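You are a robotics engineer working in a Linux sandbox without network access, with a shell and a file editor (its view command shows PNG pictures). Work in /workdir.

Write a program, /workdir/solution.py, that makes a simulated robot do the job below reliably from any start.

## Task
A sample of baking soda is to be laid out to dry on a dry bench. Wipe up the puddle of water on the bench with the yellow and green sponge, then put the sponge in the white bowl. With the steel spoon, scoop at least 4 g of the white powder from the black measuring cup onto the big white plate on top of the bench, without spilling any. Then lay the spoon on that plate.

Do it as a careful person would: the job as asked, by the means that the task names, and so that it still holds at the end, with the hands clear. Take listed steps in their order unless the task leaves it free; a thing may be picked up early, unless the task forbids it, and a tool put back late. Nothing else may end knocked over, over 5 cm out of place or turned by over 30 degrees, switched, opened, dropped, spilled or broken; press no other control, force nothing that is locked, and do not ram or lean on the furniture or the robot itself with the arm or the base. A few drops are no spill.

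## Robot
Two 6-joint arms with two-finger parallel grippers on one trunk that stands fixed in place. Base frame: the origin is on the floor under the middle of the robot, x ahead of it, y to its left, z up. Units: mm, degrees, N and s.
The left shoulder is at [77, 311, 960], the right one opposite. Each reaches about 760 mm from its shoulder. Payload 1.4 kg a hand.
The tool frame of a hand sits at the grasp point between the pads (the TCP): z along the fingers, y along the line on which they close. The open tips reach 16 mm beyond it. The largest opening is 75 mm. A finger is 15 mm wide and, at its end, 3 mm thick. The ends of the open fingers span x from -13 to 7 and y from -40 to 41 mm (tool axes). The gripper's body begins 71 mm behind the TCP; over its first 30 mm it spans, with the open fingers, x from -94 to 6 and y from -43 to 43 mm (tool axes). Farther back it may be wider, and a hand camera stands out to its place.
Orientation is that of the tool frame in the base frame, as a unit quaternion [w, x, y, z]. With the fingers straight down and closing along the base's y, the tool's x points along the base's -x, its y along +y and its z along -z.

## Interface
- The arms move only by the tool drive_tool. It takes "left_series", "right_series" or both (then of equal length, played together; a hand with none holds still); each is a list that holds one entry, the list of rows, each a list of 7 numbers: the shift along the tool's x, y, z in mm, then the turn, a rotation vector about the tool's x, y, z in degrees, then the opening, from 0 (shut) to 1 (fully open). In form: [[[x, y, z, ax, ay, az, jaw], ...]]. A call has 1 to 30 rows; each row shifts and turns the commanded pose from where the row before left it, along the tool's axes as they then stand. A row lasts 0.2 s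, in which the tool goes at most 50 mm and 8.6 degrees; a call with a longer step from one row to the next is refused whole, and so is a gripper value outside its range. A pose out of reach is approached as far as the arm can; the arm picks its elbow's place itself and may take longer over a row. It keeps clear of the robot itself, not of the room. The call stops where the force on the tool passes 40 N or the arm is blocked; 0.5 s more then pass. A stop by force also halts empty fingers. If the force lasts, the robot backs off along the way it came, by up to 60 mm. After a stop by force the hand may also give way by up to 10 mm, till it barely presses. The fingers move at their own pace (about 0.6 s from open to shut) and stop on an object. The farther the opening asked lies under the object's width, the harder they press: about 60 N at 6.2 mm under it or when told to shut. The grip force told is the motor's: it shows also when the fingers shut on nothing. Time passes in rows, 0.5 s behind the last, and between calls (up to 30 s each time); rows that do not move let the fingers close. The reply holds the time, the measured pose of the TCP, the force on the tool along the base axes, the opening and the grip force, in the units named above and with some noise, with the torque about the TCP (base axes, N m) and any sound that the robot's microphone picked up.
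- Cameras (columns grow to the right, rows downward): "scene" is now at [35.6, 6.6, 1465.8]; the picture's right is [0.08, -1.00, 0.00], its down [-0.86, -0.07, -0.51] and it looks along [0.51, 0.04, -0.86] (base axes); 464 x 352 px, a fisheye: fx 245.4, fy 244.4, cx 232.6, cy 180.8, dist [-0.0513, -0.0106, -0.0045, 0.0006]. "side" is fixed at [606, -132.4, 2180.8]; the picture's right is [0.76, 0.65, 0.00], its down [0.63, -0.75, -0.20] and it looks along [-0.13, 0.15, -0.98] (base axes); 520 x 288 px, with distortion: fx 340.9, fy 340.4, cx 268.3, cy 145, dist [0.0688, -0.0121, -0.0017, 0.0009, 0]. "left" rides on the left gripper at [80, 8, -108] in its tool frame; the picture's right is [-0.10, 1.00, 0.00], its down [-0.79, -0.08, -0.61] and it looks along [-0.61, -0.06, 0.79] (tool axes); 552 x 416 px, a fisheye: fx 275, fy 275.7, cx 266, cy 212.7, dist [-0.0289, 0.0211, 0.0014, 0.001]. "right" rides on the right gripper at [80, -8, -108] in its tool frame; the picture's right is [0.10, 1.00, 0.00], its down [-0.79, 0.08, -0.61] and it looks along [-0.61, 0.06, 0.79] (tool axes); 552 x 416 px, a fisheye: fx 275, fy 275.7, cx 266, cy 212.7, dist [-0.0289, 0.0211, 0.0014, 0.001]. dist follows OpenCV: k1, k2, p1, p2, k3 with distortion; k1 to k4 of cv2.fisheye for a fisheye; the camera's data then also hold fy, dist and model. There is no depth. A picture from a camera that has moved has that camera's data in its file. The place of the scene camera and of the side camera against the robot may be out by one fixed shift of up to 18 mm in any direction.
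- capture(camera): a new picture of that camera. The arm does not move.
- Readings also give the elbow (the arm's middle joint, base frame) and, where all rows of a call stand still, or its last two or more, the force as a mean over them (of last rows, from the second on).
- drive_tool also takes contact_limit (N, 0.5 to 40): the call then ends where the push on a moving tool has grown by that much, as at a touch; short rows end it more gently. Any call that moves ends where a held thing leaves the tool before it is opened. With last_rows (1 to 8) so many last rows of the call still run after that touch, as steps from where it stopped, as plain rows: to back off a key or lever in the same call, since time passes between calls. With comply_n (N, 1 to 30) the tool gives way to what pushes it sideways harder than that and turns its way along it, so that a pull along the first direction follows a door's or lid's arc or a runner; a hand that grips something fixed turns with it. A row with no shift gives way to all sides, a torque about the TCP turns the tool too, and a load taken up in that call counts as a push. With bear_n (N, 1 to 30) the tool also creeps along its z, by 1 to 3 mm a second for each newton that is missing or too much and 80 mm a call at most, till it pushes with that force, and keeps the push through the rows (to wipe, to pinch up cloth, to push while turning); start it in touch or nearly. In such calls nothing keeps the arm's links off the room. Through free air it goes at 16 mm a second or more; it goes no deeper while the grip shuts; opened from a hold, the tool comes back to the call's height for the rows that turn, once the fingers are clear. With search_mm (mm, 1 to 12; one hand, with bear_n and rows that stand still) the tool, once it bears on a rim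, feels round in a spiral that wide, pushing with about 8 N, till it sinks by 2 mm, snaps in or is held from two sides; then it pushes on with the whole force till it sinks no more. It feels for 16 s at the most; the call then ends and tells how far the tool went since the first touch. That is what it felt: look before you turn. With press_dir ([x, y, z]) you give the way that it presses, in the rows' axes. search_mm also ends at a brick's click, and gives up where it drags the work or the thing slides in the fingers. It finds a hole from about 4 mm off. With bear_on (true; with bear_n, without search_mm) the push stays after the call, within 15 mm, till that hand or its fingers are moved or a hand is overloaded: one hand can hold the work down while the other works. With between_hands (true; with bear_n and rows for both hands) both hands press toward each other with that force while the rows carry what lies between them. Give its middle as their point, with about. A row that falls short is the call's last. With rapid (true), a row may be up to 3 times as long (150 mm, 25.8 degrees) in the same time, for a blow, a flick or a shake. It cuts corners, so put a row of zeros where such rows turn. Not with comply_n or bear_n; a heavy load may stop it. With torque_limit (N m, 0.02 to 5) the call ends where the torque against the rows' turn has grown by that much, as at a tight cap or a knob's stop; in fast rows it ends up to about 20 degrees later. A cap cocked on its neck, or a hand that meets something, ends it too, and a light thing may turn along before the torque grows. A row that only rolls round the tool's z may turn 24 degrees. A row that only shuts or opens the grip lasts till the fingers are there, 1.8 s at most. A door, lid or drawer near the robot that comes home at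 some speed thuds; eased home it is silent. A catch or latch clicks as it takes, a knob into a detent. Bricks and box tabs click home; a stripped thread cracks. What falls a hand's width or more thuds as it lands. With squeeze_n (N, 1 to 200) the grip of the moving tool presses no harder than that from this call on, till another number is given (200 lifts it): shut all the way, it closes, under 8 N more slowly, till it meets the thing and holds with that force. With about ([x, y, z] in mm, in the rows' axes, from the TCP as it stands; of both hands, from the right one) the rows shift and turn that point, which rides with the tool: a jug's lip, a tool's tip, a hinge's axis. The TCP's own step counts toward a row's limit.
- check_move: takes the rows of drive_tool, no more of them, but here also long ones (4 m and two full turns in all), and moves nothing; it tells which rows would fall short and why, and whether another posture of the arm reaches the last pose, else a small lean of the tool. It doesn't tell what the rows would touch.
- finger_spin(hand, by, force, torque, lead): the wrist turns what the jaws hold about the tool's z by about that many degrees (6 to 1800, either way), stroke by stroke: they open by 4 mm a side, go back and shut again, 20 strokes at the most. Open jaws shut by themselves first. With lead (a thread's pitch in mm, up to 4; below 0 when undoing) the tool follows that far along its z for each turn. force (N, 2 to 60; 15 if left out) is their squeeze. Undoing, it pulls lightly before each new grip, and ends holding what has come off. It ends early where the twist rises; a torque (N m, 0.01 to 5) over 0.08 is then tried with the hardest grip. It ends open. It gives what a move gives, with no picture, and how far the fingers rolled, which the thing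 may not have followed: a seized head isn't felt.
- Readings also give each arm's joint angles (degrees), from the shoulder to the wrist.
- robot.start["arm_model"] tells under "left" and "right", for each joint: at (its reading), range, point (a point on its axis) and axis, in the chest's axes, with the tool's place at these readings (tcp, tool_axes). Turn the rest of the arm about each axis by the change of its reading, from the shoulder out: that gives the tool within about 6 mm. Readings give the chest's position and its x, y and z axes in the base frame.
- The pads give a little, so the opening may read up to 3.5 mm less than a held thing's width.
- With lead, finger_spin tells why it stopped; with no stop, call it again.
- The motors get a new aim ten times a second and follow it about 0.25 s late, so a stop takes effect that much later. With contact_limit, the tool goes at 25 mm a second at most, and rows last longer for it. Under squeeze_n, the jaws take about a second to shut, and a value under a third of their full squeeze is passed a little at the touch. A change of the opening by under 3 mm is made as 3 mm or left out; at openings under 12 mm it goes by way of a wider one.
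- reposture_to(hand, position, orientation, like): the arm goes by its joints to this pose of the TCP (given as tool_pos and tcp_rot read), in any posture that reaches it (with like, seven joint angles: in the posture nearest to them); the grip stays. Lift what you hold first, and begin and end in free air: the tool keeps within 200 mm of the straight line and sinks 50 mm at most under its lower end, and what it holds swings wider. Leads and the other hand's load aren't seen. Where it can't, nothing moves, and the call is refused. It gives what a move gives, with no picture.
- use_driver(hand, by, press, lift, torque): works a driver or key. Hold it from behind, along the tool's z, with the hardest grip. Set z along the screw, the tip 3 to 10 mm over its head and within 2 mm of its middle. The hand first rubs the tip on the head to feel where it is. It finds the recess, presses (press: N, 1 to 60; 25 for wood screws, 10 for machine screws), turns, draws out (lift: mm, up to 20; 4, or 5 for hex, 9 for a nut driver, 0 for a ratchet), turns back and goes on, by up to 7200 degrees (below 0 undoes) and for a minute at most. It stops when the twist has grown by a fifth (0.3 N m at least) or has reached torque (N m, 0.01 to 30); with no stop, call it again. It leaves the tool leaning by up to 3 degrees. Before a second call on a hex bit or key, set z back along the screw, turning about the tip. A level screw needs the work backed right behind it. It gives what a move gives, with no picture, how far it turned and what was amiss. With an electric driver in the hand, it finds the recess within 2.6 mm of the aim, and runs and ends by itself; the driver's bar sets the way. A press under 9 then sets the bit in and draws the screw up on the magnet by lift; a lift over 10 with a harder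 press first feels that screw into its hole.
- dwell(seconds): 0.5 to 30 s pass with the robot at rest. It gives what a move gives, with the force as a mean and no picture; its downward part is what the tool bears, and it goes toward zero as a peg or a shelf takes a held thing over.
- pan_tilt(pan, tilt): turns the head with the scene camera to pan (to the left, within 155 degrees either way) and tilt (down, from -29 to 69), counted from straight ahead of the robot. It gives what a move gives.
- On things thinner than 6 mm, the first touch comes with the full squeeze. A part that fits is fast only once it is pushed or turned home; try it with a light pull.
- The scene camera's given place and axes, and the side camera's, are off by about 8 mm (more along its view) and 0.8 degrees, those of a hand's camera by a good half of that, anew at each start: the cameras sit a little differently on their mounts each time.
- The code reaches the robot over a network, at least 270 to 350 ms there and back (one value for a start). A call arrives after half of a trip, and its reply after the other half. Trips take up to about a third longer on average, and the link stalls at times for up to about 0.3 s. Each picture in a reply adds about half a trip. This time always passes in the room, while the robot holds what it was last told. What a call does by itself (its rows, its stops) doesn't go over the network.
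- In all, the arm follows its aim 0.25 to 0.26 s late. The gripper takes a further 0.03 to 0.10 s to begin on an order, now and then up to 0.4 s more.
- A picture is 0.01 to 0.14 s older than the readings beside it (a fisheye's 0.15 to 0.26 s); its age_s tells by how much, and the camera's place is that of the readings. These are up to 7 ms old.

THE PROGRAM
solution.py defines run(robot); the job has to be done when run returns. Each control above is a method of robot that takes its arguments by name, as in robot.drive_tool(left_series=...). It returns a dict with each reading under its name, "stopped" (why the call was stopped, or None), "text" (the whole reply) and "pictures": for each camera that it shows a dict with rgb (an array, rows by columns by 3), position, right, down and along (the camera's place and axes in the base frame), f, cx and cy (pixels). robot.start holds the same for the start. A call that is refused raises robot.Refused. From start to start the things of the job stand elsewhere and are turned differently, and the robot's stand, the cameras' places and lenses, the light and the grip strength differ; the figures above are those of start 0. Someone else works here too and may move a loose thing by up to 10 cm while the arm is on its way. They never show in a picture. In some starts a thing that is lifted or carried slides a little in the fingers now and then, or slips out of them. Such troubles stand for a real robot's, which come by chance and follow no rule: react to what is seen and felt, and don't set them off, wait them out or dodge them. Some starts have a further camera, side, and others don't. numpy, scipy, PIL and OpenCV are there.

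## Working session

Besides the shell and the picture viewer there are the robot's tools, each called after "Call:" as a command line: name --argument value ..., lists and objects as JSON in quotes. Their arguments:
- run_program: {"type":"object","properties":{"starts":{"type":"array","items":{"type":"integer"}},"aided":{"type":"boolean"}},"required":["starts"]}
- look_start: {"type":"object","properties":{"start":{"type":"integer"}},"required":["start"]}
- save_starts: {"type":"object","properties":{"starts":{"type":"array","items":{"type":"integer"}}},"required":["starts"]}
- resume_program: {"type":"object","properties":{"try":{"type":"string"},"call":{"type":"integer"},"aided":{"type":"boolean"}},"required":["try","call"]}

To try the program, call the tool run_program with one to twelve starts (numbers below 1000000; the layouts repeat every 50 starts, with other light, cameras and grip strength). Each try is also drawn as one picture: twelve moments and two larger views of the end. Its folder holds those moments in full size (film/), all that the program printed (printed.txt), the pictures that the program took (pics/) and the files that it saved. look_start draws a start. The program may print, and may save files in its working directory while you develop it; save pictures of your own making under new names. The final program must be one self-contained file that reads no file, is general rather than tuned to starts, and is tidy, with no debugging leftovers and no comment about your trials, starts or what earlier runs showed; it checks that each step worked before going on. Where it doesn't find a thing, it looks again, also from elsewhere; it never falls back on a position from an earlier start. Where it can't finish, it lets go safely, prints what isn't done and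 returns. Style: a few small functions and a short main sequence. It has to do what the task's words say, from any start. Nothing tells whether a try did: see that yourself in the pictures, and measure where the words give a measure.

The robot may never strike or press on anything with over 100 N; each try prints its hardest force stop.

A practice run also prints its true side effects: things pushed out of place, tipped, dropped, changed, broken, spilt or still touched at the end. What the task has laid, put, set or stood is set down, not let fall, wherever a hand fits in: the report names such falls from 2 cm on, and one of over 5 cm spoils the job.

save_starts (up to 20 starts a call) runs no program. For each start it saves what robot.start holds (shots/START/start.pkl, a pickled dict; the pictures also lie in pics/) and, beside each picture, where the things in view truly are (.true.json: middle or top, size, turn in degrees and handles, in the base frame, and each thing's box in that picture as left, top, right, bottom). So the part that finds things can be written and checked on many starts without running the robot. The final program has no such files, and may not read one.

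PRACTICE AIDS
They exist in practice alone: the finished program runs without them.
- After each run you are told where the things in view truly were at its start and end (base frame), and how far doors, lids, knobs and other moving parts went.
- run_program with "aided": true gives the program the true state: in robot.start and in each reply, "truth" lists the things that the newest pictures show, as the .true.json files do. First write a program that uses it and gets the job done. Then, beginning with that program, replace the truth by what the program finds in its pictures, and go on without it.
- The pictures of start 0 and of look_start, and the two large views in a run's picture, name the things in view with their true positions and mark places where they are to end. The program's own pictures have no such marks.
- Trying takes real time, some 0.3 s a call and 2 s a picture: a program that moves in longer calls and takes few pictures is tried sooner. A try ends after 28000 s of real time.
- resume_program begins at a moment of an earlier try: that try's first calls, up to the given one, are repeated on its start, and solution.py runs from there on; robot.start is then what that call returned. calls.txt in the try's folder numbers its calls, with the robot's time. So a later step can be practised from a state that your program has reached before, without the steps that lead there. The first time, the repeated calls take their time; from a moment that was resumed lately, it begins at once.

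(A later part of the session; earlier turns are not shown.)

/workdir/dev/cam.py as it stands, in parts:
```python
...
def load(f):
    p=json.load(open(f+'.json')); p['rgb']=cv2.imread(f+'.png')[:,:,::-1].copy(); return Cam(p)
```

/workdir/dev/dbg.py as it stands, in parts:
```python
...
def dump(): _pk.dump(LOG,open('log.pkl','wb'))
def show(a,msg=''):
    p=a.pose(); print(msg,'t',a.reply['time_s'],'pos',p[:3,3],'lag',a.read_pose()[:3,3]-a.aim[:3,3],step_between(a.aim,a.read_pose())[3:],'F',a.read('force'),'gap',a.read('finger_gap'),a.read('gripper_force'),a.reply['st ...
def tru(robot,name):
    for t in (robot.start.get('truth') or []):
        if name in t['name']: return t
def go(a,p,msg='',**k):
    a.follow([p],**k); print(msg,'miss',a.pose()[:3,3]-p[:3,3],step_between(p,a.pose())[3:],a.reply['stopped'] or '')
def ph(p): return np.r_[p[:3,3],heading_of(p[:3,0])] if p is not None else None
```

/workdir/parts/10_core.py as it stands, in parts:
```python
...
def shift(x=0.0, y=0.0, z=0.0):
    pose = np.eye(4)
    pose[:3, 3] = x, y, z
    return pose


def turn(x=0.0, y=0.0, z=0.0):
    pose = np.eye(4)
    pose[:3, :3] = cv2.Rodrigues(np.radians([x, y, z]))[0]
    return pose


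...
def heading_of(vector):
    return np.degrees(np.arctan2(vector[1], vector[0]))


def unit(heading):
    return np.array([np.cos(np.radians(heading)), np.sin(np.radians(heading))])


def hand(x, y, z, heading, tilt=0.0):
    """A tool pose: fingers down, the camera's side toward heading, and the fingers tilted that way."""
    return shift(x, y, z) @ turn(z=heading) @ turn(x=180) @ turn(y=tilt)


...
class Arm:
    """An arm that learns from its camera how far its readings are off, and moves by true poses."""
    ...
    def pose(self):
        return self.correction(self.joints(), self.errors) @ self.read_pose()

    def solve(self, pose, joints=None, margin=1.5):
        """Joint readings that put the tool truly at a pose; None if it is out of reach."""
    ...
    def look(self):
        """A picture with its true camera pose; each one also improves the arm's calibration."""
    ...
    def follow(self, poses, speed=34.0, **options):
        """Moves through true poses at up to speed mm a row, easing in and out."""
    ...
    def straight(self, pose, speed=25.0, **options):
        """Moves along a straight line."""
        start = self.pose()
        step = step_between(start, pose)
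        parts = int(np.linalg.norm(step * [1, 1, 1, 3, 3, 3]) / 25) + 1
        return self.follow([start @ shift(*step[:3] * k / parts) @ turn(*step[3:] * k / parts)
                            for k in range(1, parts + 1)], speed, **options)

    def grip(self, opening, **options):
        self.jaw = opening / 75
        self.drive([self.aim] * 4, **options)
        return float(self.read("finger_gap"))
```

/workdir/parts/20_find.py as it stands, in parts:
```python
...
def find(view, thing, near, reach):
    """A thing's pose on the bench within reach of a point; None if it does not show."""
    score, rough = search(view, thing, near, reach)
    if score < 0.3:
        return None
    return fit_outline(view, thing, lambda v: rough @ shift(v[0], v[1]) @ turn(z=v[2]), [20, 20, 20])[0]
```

```bash
cd /workdir; cut -c1-220 runs/008_start1/printed.txt
```

```text
 miss [ 0.4 -1.   0.3] [ 0.  -0.  -0.2] 
cup [ 439.9 -197.7]
 miss [-1.7  0.2 -0.7] [0.3 0.2 0.2] 
cup [ 434.6 -195.9]
 miss [-0.6 -0.  -0.5] [ 0.1 -0.2 -0. ] 
spoon [280.4 -78.3 800.   93.9]
 miss [ 0.3  0.3 -0.5] [ 0. -0.  0.] 
  look 4 right res [-0.3 -0.9] [-0.   0.1  0.2] err [ -0.8  -0.   -0.6   3.6  -2.5  -0.5  -4.  -20.1   0.7   4.2   5.3  -0.3   0.1  -0.5] True 0.1
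spoon [280.6 -79.2 800.   94.4]
 t 22.2 pos [ 287.2 -171.2  830.8] lag [2.8 0.4 2.2] [-0.4 -0.3  0. ] F [-2.6  1.2  3.1] gap 36.1 0.0 None
touch t 24.8 pos [ 285.8 -170.8  817. ] lag [0. 0. 0.] [-0.  0.  0.] F [ 1.  -0.3  0.8] gap 36.1 0.0 stopped in row 9 (right hand): the force on the tool changed by as much as was asked; the commanded pose now lies on th
  look 5 right res [ 0.2 -0.6] [ 0.   0.1 -0. ] err [ -0.8  -0.   -0.3   3.3  -2.5  -0.4  -2.9 -19.9   0.8   4.2   5.1  -0.3   0.1  -0.5] True 0.2
back t 26.9 pos [ 283.9 -170.1  818.2] lag [-3.6 -0.3 -3.3] [0.8 0.2 0.1] F [-0.3 -0.9 -2.4] gap 36.1 0.0 None
grip t 28.7 pos [ 285.8 -170.1  818.7] lag [-1.7 -0.3 -2.7] [ 0.2  0.2 -0. ] F [ 1.   0.  -0.3] gap 9.0 49.9 None
  look 6 right res [-0.  -0.3] [-0.   0.1  0.1] err [ -0.8  -0.   -0.3   3.3  -2.5  -0.4  -2.9 -19.9   0.8   4.2   4.9  -0.3   0.1  -0.5] True 0.1
held [ -91.2    1.8   18.7 -173.5    0.2  -47.2]
  look 7 right res [-0.7  0.5] [0.  0.1 0.1] err [ -0.8  -0.1  -0.2   3.3  -2.5  -0.4  -3.3 -19.4   0.8   4.3   4.8  -0.3   0.1  -0.5] True 0.2
heading 100
 miss [ 1.6 -0.4  1.1] [-0.1 -0.7 -0.4] 
cup [ 437.6 -199.   800.    -7.7]
L miss [-0.3 -1.7 -0.2] [ 0.8  0.2 -0.5] 
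(3, 75, 60) tip miss [-4.   1.3 -1.7] [4.8 1.2 0.2] None
(3, 30, 60) tip miss [0.6 0.9 2.1] [6.  1.1 2. ] None
(8, 16, 55) tip miss [2.1 0.1 1.3] [5.4 3.1 1.7] None
(18, 10, 45) tip miss [ 1.1 -2.2  1.2] [-1.5  0.4  2. ] None
(27, 13, 37) tip miss [ 1.  -2.4 -0.1] [-0.9 -0.6  1.6] None
(29, 22, 29) tip miss [ 0.2 -2.6 -1.5] [-9.1  1.4 -1.9] None
(29, 33, 21) tip miss [-1.  -1.2 -2.1] [-5.1  1.9 -1.7] None
(29, 44, 14) tip miss [ 0.3  0.  -1. ] [-3.2  0.9  0.1] None
(28, 56, 7) tip miss [-1.   0.2 -1.5] [-5.3  2.2 -0.5] None
(26, 74, 0) tip miss [-1.2  0.2 -1.2] [-4.   3.1 -0.8] None
Traceback (most recent call last):
  File "solution.py", line 528, in run
    R.follow([tool(pl,h,0,45,0)@held@turn(x=a)@np.linalg.inv(held) for a in (-20,-40,-60,-80)],speed=20); R.look()
    ~~~~~~~~^^^^^^^^^^^^^^^^^^^^^^^^^^^^^^^^^^^^^^^^^^^^^^^^^^^^^^^^^^^^^^^^^^^^^^^^^^^^^^^^^^^^^^^^^^^^
  File "solution.py", line 318, in follow
    raise Trouble(f"the {self.side} arm cannot reach {pose[:3, 3].round()}")
<run_path>.Trouble: the right arm cannot reach [473. -94. 832.]
```

```bash
cd /workdir; cat > dev/lsheet.py <<'E'
import sys,cv2,numpy as np,glob,os
# lsheet.py run ncols scale x0 y0 x1 y1 pattern [indices]
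run=sys.argv[1];n=int(sys.argv[2]);sc=float(sys.argv[3]);x0,y0,x1,y1=map(int,sys.argv[4:8])
F=sorted(glob.glob(f'/workdir/runs/{run}/pics/*{sys.argv[8]}.png'))
if len(sys.argv)>9: F=eval('F['+sys.argv[9]+']') if ':' in sys.argv[9] else [F[int(i)] for i in sys.argv[9].split(',')]
ims=[]
for f in F:
    im=cv2.imread(f)[y0:y1,x0:x1]; im=cv2.resize(im,None,fx=sc,fy=sc,interpolation=cv2.INTER_CUBIC if sc>1 else cv2.INTER_AREA)
    cv2.putText(im,os.path.basename(f)[:-4],(5,16),0,0.5,(0,0,255),1); ims.append(im)
H=max(i.shape[0] for i in ims);W=max(i.shape[1] for i in ims); rows=(len(ims)+n-1)//n
M=np.zeros((rows*H,n*W,3),np.uint8)
for k,im in enumerate(ims): M[k//n*H:k//n*H+im.shape[0],k%n*W:k%n*W+im.shape[1]]=im
cv2.imwrite(os.environ.get('O','/workdir/out/a.png'),M)
E
python3 dev/lsheet.py 008_start1 6 1.3 160 0 380 260 right 5:; O=out/b.png python3 dev/lsheet.py 008_start1 4 1.5 130 20 400 230 left 1,3,5,6,7,8,9,11
```

```text
(no output)
```

View /workdir/out/a.png

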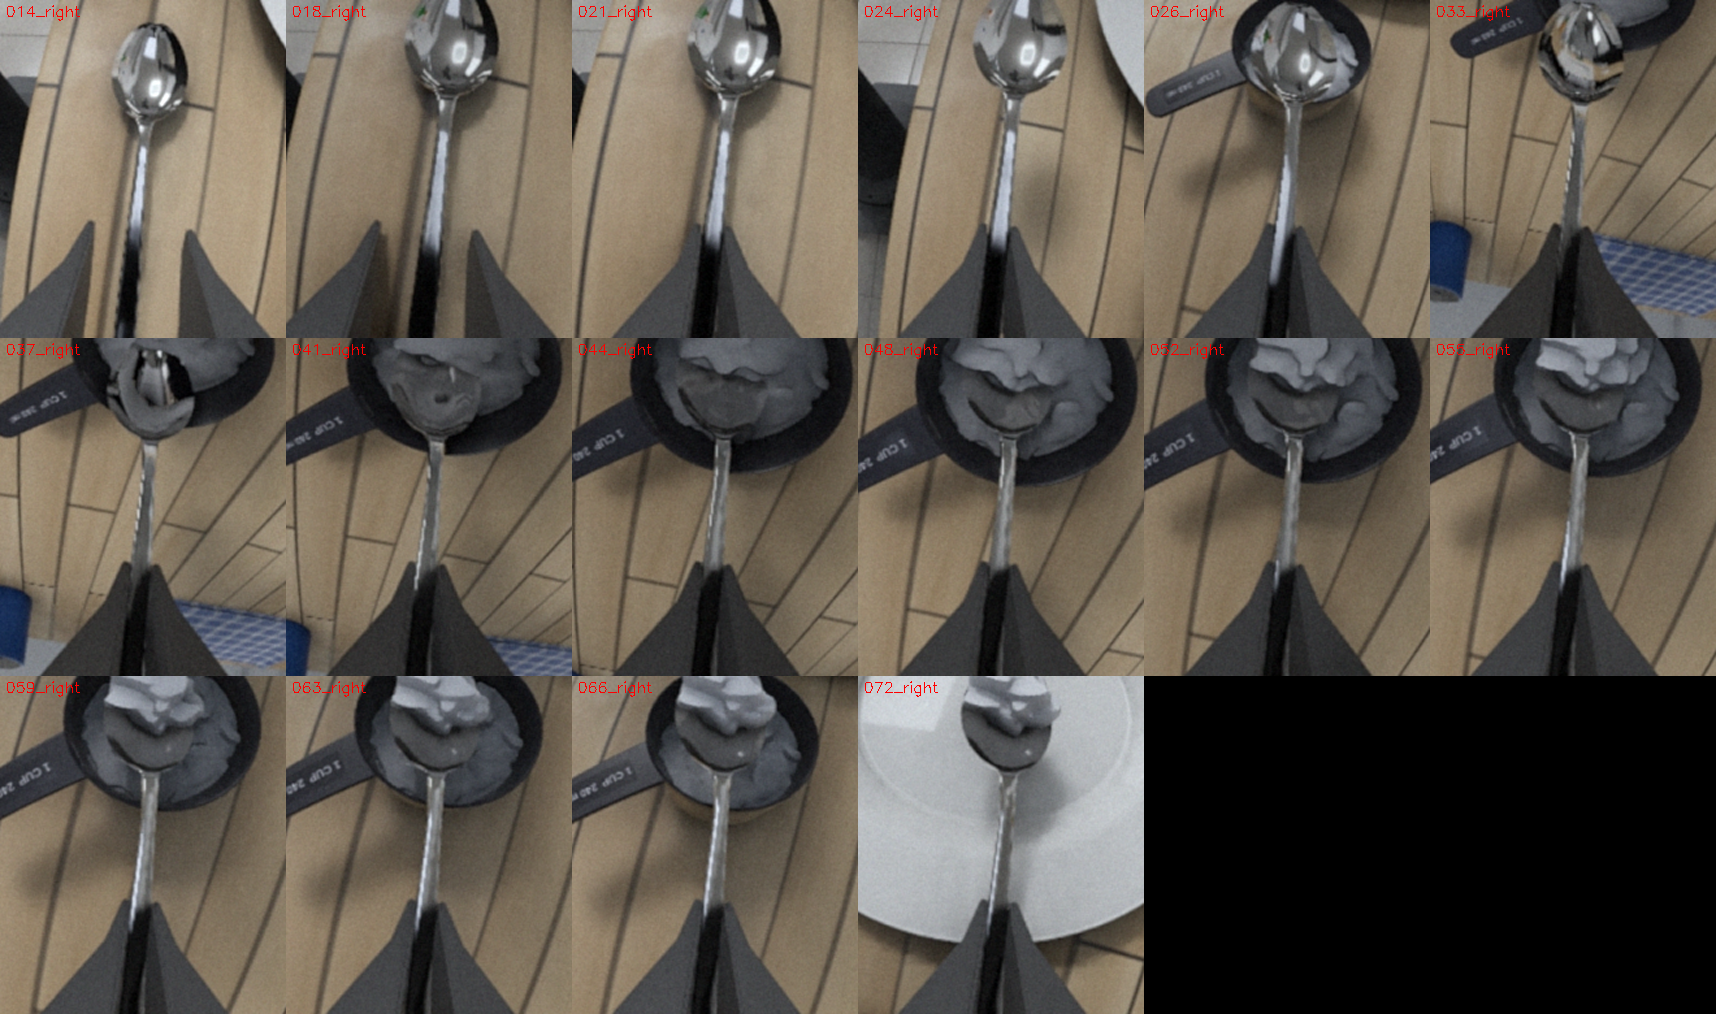

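View /workdir/out/b.png

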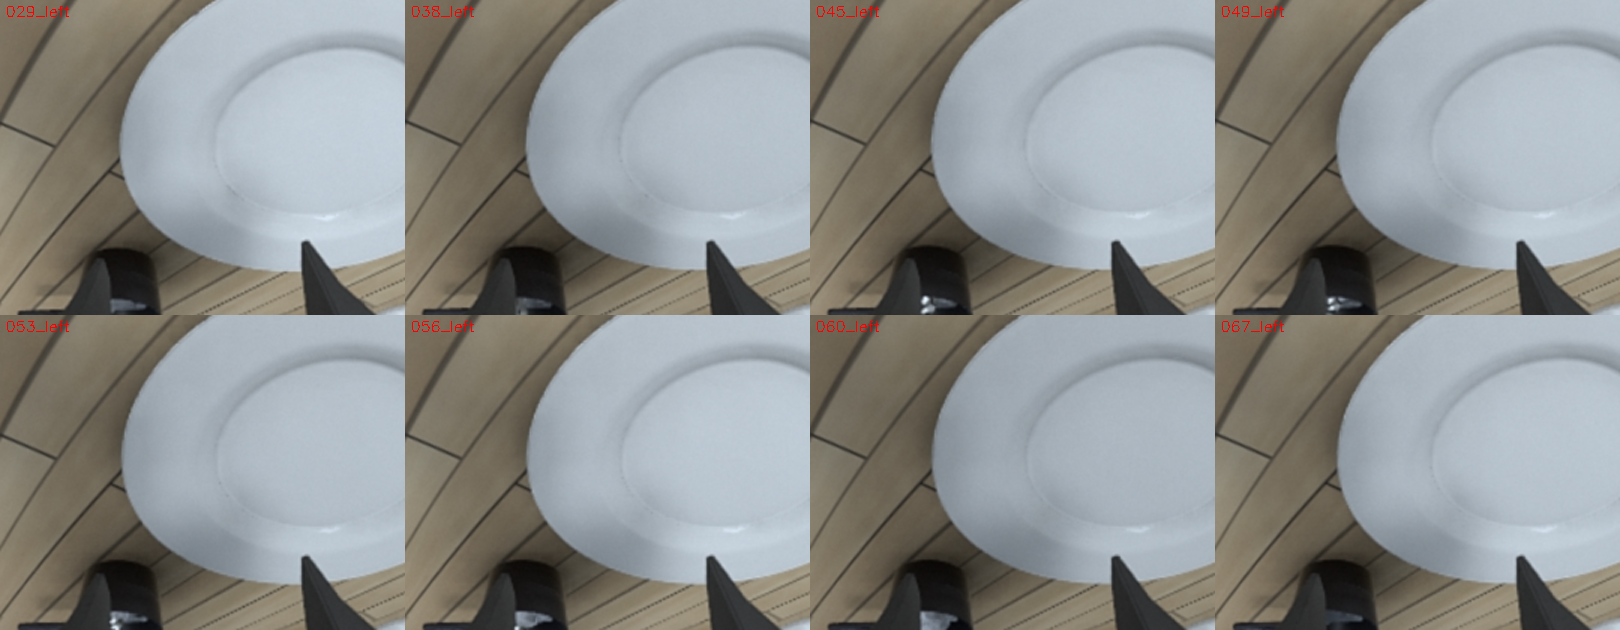

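View /workdir/runs/008_start1/film.png

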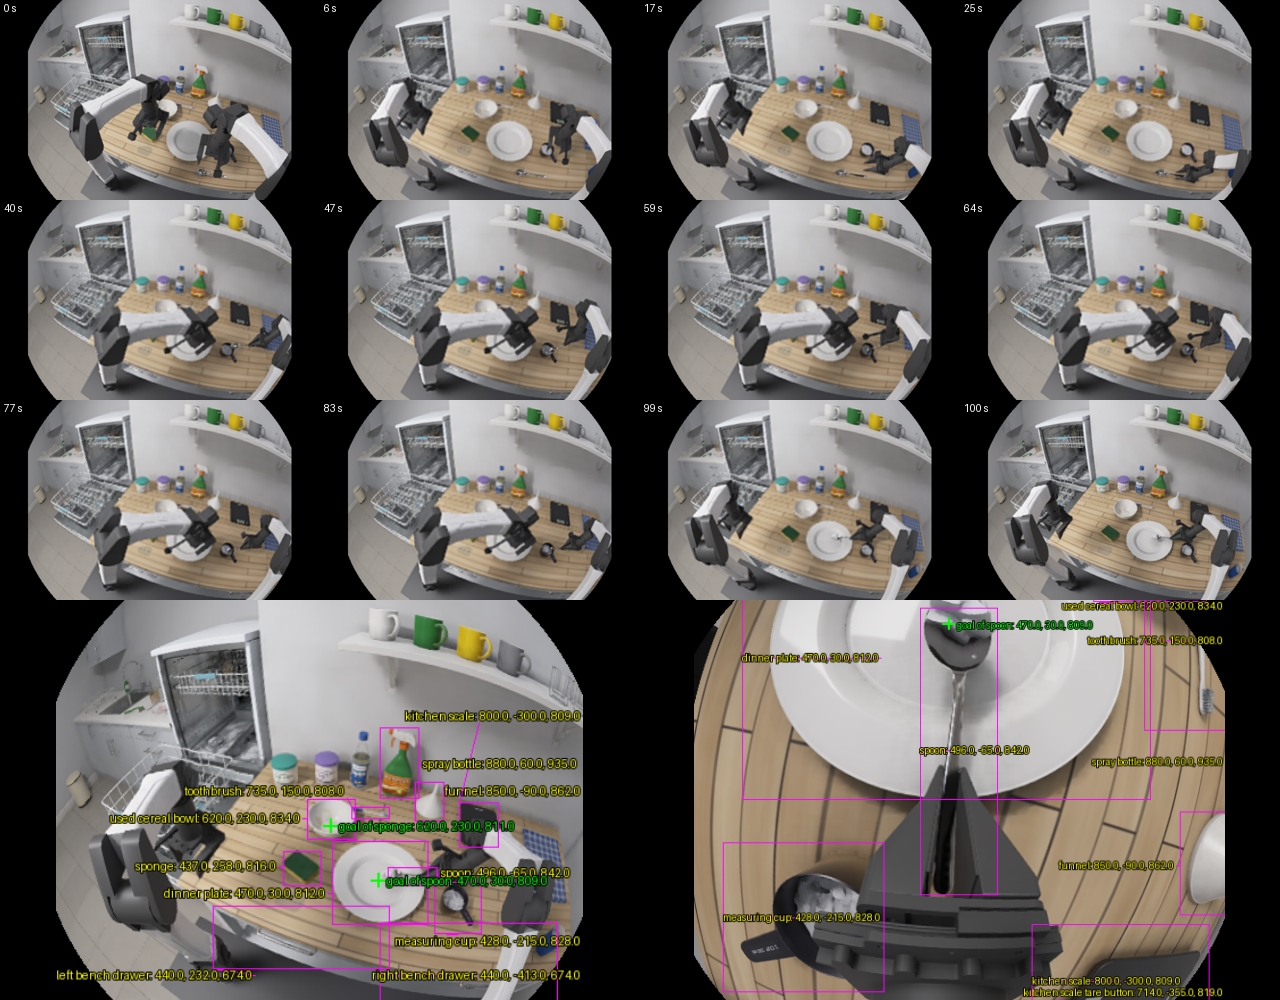

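```bash
cd /workdir; df -h . | tail -1; cat >> dev/dbg.py <<'E'
import os as _os, json as _js
class Rec:
    """Logs calls; replays the first calls of an earlier try when /workdir/resume.json exists."""
    def __init__(s,robot,old=None,n=0):
        s.robot=robot; s.Refused=getattr(robot,'Refused',Exception); s.old=[]; s.n=0
        if old is None and _os.path.exists('/workdir/resume.json'):
            old,n=_js.load(open('/workdir/resume.json'))
        if old:
            s.old=_pk.load(open(f'/workdir/runs/{old}/calls.pkl','rb'))[:n+1]
        s.log=[s.old[0] if s.old else ('start',{},s.pack(robot.start))]; s.start=s.unpack(s.log[0][2])
    def pack(s,r):
        r=dict(r); r['pictures']={c:{**p,'rgb':cv2.imencode('.png',p['rgb'])[1]} for c,p in r.get('pictures',{}).items()}; return r
    def unpack(s,r):
        r=dict(r); r['pictures']={c:{**p,'rgb':cv2.imdecode(p['rgb'],1)} for c,p in r['pictures'].items()}; return r
    def __getattr__(s,name):
        def call(**k):
            s.n+=1
            if s.n<len(s.old):
                assert s.old[s.n][0]==name,(s.n,name,s.old[s.n][0]); s.log.append(s.old[s.n]); return s.unpack(s.old[s.n][2])
            if s.robot is None: raise EOFError(f'end of record at call {s.n}')
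            r=getattr(s.robot,name)(**k); s.log.append((name,k,s.pack(r))); return r
        return call
    def save(s): _pk.dump(s.log,open('calls.pkl','wb'))
def recorded(f):
    def run(robot):
        global ROB
        ROB=robot if isinstance(robot,Rec) else Rec(robot)
        try: f(ROB)
        finally:
            if ROB.robot is not None: ROB.save()
    return run
E
cat > dev/e3.py <<'E'
GRASP=hand(-80,0,18,0,30)
TIP=shift(31.3,0,14)
SCOOP=[(3,75,58),(3,30,58),(8,19,53),(18,14,44),(27,16,36),(29,24,29),(29,34,22),(29,45,16),(28,57,10),(27,68,4),(26,78,0)]
@recorded
def run(robot):
    global VERB
    L,R=Arm(robot,'left'),Arm(robot,'right')
    VERB=False
    R.look(); L.follow([hand(250,440,1000,180)])
    t=tru(robot,'spoon'); sp=shift(*t['centre'][:2],800)@turn(z=t['yaw'])@shift(63)
    t=tru(robot,'measuring'); cup=np.array(t['centre'][:2])-29.5*unit(t['yaw']); pl=np.array(tru(robot,'plate')['centre'][:2])
    go(R,hand(*(cup-[40,90]),930,90,20)); v=R.look(); cup=find(v,'cup',cup,60)[:2,3]; print('cup',cup); pl=find(v,'plate',pl,60)[:2,3]; print('plate',pl)
    go(R,shift(z=100)@sp@GRASP); v=R.look(); sp=find(v,'spoon',sp[:2,3],40); print('spoon',ph(sp))
    R.grip(36)
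    go(R,shift(z=40)@sp@GRASP); v=R.look(); sp=find(v,'spoon',sp[:2,3],40); print('spoon',ph(sp))
    R.straight(shift(z=14)@sp@GRASP)
    R.straight(shift(z=-12)@sp@GRASP,speed=3,contact_limit=6); show(R,'touch')
    R.straight(shift(z=1.5)@R.pose()); show(R,'back')
    R.grip(0); show(R,'grip'); R.look()
    held=np.linalg.inv(R.pose())@sp
    R.straight(shift(z=80)@R.pose()); R.look()
    def tool(c,h,x,z,pitch): return shift(*c,800)@turn(z=h)@shift(x,0,z)@turn(y=pitch)@np.linalg.inv(TIP)@np.linalg.inv(held)
    for h in (90,100,110,80,120,70):
        if all(R.solve(tool(cup,h,*s)) is not None for s in SCOOP): break
    print('heading',h)
    go(R,tool(cup,h,0,110,0)); v=R.look(); c=find(v,'cup',cup,40); print('cup',ph(c))
    R.follow([tool(cup,h,*SCOOP[0])]); R.follow([tool(cup,h,*s) for s in SCOOP[1:]],speed=8); R.look(); print('scooped at call',robot.n)
    for p in (-10,-20):
        R.follow([tool(cup,h,26,85+p*-2,p)],speed=10); R.look()
    R.follow([tool(cup,h,26,100,-5),tool(pl,h,20,100,-5)],speed=12); R.look()
    lp=np.array([330,150]); go(L,hand(*lp,900,heading_of(lp-pl),-45),'L'); L.look()
    for p,z in ((5,60),(15,40),(25,30),(35,25),(45,22),(55,22),(65,22),(75,22)):
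        R.follow([tool(pl,h,20,z,p)],speed=12); R.look(); L.look()
    R.follow([tool(pl,h,20,100,0)]); R.look(); L.look()
    R.follow([tool((330,-100),0+h,0,130,0)]); go(L,hand(520,60,900,60,-62) if L.solve(hand(520,60,900,60,-62)) is not None else hand(400,120,900,90,-60),'L'); L.look()
E
cat parts/10_core.py parts/20_find.py dev/dbg.py dev/e3.py > solution.py
```

```text
/dev/vda        252G  1.8G   80G   3% /
```

Call:
run_program --starts '[1]' --aided true

```text
start 1: the program crashed; ended at 9 s after 4 calls; force stops 0; side effects: sponge was laid on the spill, not wiped over it; picture: runs/009_start1/film.png
truly, at the start (base frame, mm): sponge middle [437.0, 258.0, 816.0]; used cereal bowl middle [620.0, 230.0, 834.0], turned -90.0 degrees; spoon middle [297.0, -143.0, 809.0], turned 94.0 degrees; measuring cup middle [429.0, -215.0, 828.0], turned -141.0 degrees; dinner plate middle [470.0, 30.0, 812.0], turned -90.0 degrees; left bench drawer middle [440.0, 232.0, 674.0], slid to 0.0 (shut 0.0, open 420.0); toothbrush middle [735.0, 150.0, 808.0], turned -85.0 degrees
truly, at the end (base frame, mm): sponge middle [437.0, 258.0, 816.0]; used cereal bowl middle [620.0, 230.0, 834.0], turned -90.0 degrees; spoon middle [297.0, -143.0, 809.0], turned 94.0 degrees; measuring cup middle [429.0, -215.0, 828.0], turned -141.0 degrees; dinner plate middle [470.0, 30.0, 812.0], turned -90.0 degrees; right bench drawer middle [440.0, -413.0, 674.0], slid to 0.0 (shut 0.0, open 420.0); kitchen scale tare button middle [714.0, -355.0, 819.0], slid to -0.0 (shut 0.0, open 2.0); used mug middle [350.0, -618.0, 847.0], turned -90.0 degrees; kitchen scale middle [800.0, -300.0, 809.0], turned -90.0 degrees; left bench drawer middle [440.0,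 232.0, 674.0], slid to 0.0 (shut 0.0, open 420.0)
truly, parts that move: left bench drawer slides from 0 (shut) to 420 (open) mm: 0 at the start, 0 to 0 on the way, 0 at the end; right bench drawer slides from 0 (shut) to 420 (open) mm: 0 at the start, 0 to 0 on the way, 0 at the end; kitchen scale tare button slides from 0 (shut) to 2 (open) mm: -0 at the start, -0 to -0 on the way, -0 at the end
 miss [-0.4 -0.3 -0.4] [ 0.3 -0.1 -0.2] 
cup [ 438.9 -198.7]
Traceback (most recent call last):
  File "solution.py", line 524, in run
    try: f(ROB)
         ~^^^^^
  File "solution.py", line 539, in run
    go(R,hand(*(cup-[40,90]),930,90,20)); v=R.look(); cup=find(v,'cup',cup,60)[:2,3]; print('cup',cup); pl=find(v,'plate',pl,60)[:2,3]; print('plate',pl)
                                                                                                           ~~~~~~~~~~~~~~~~~~~~~^^^^^^
TypeError: 'NoneType' object is not subscriptable
```

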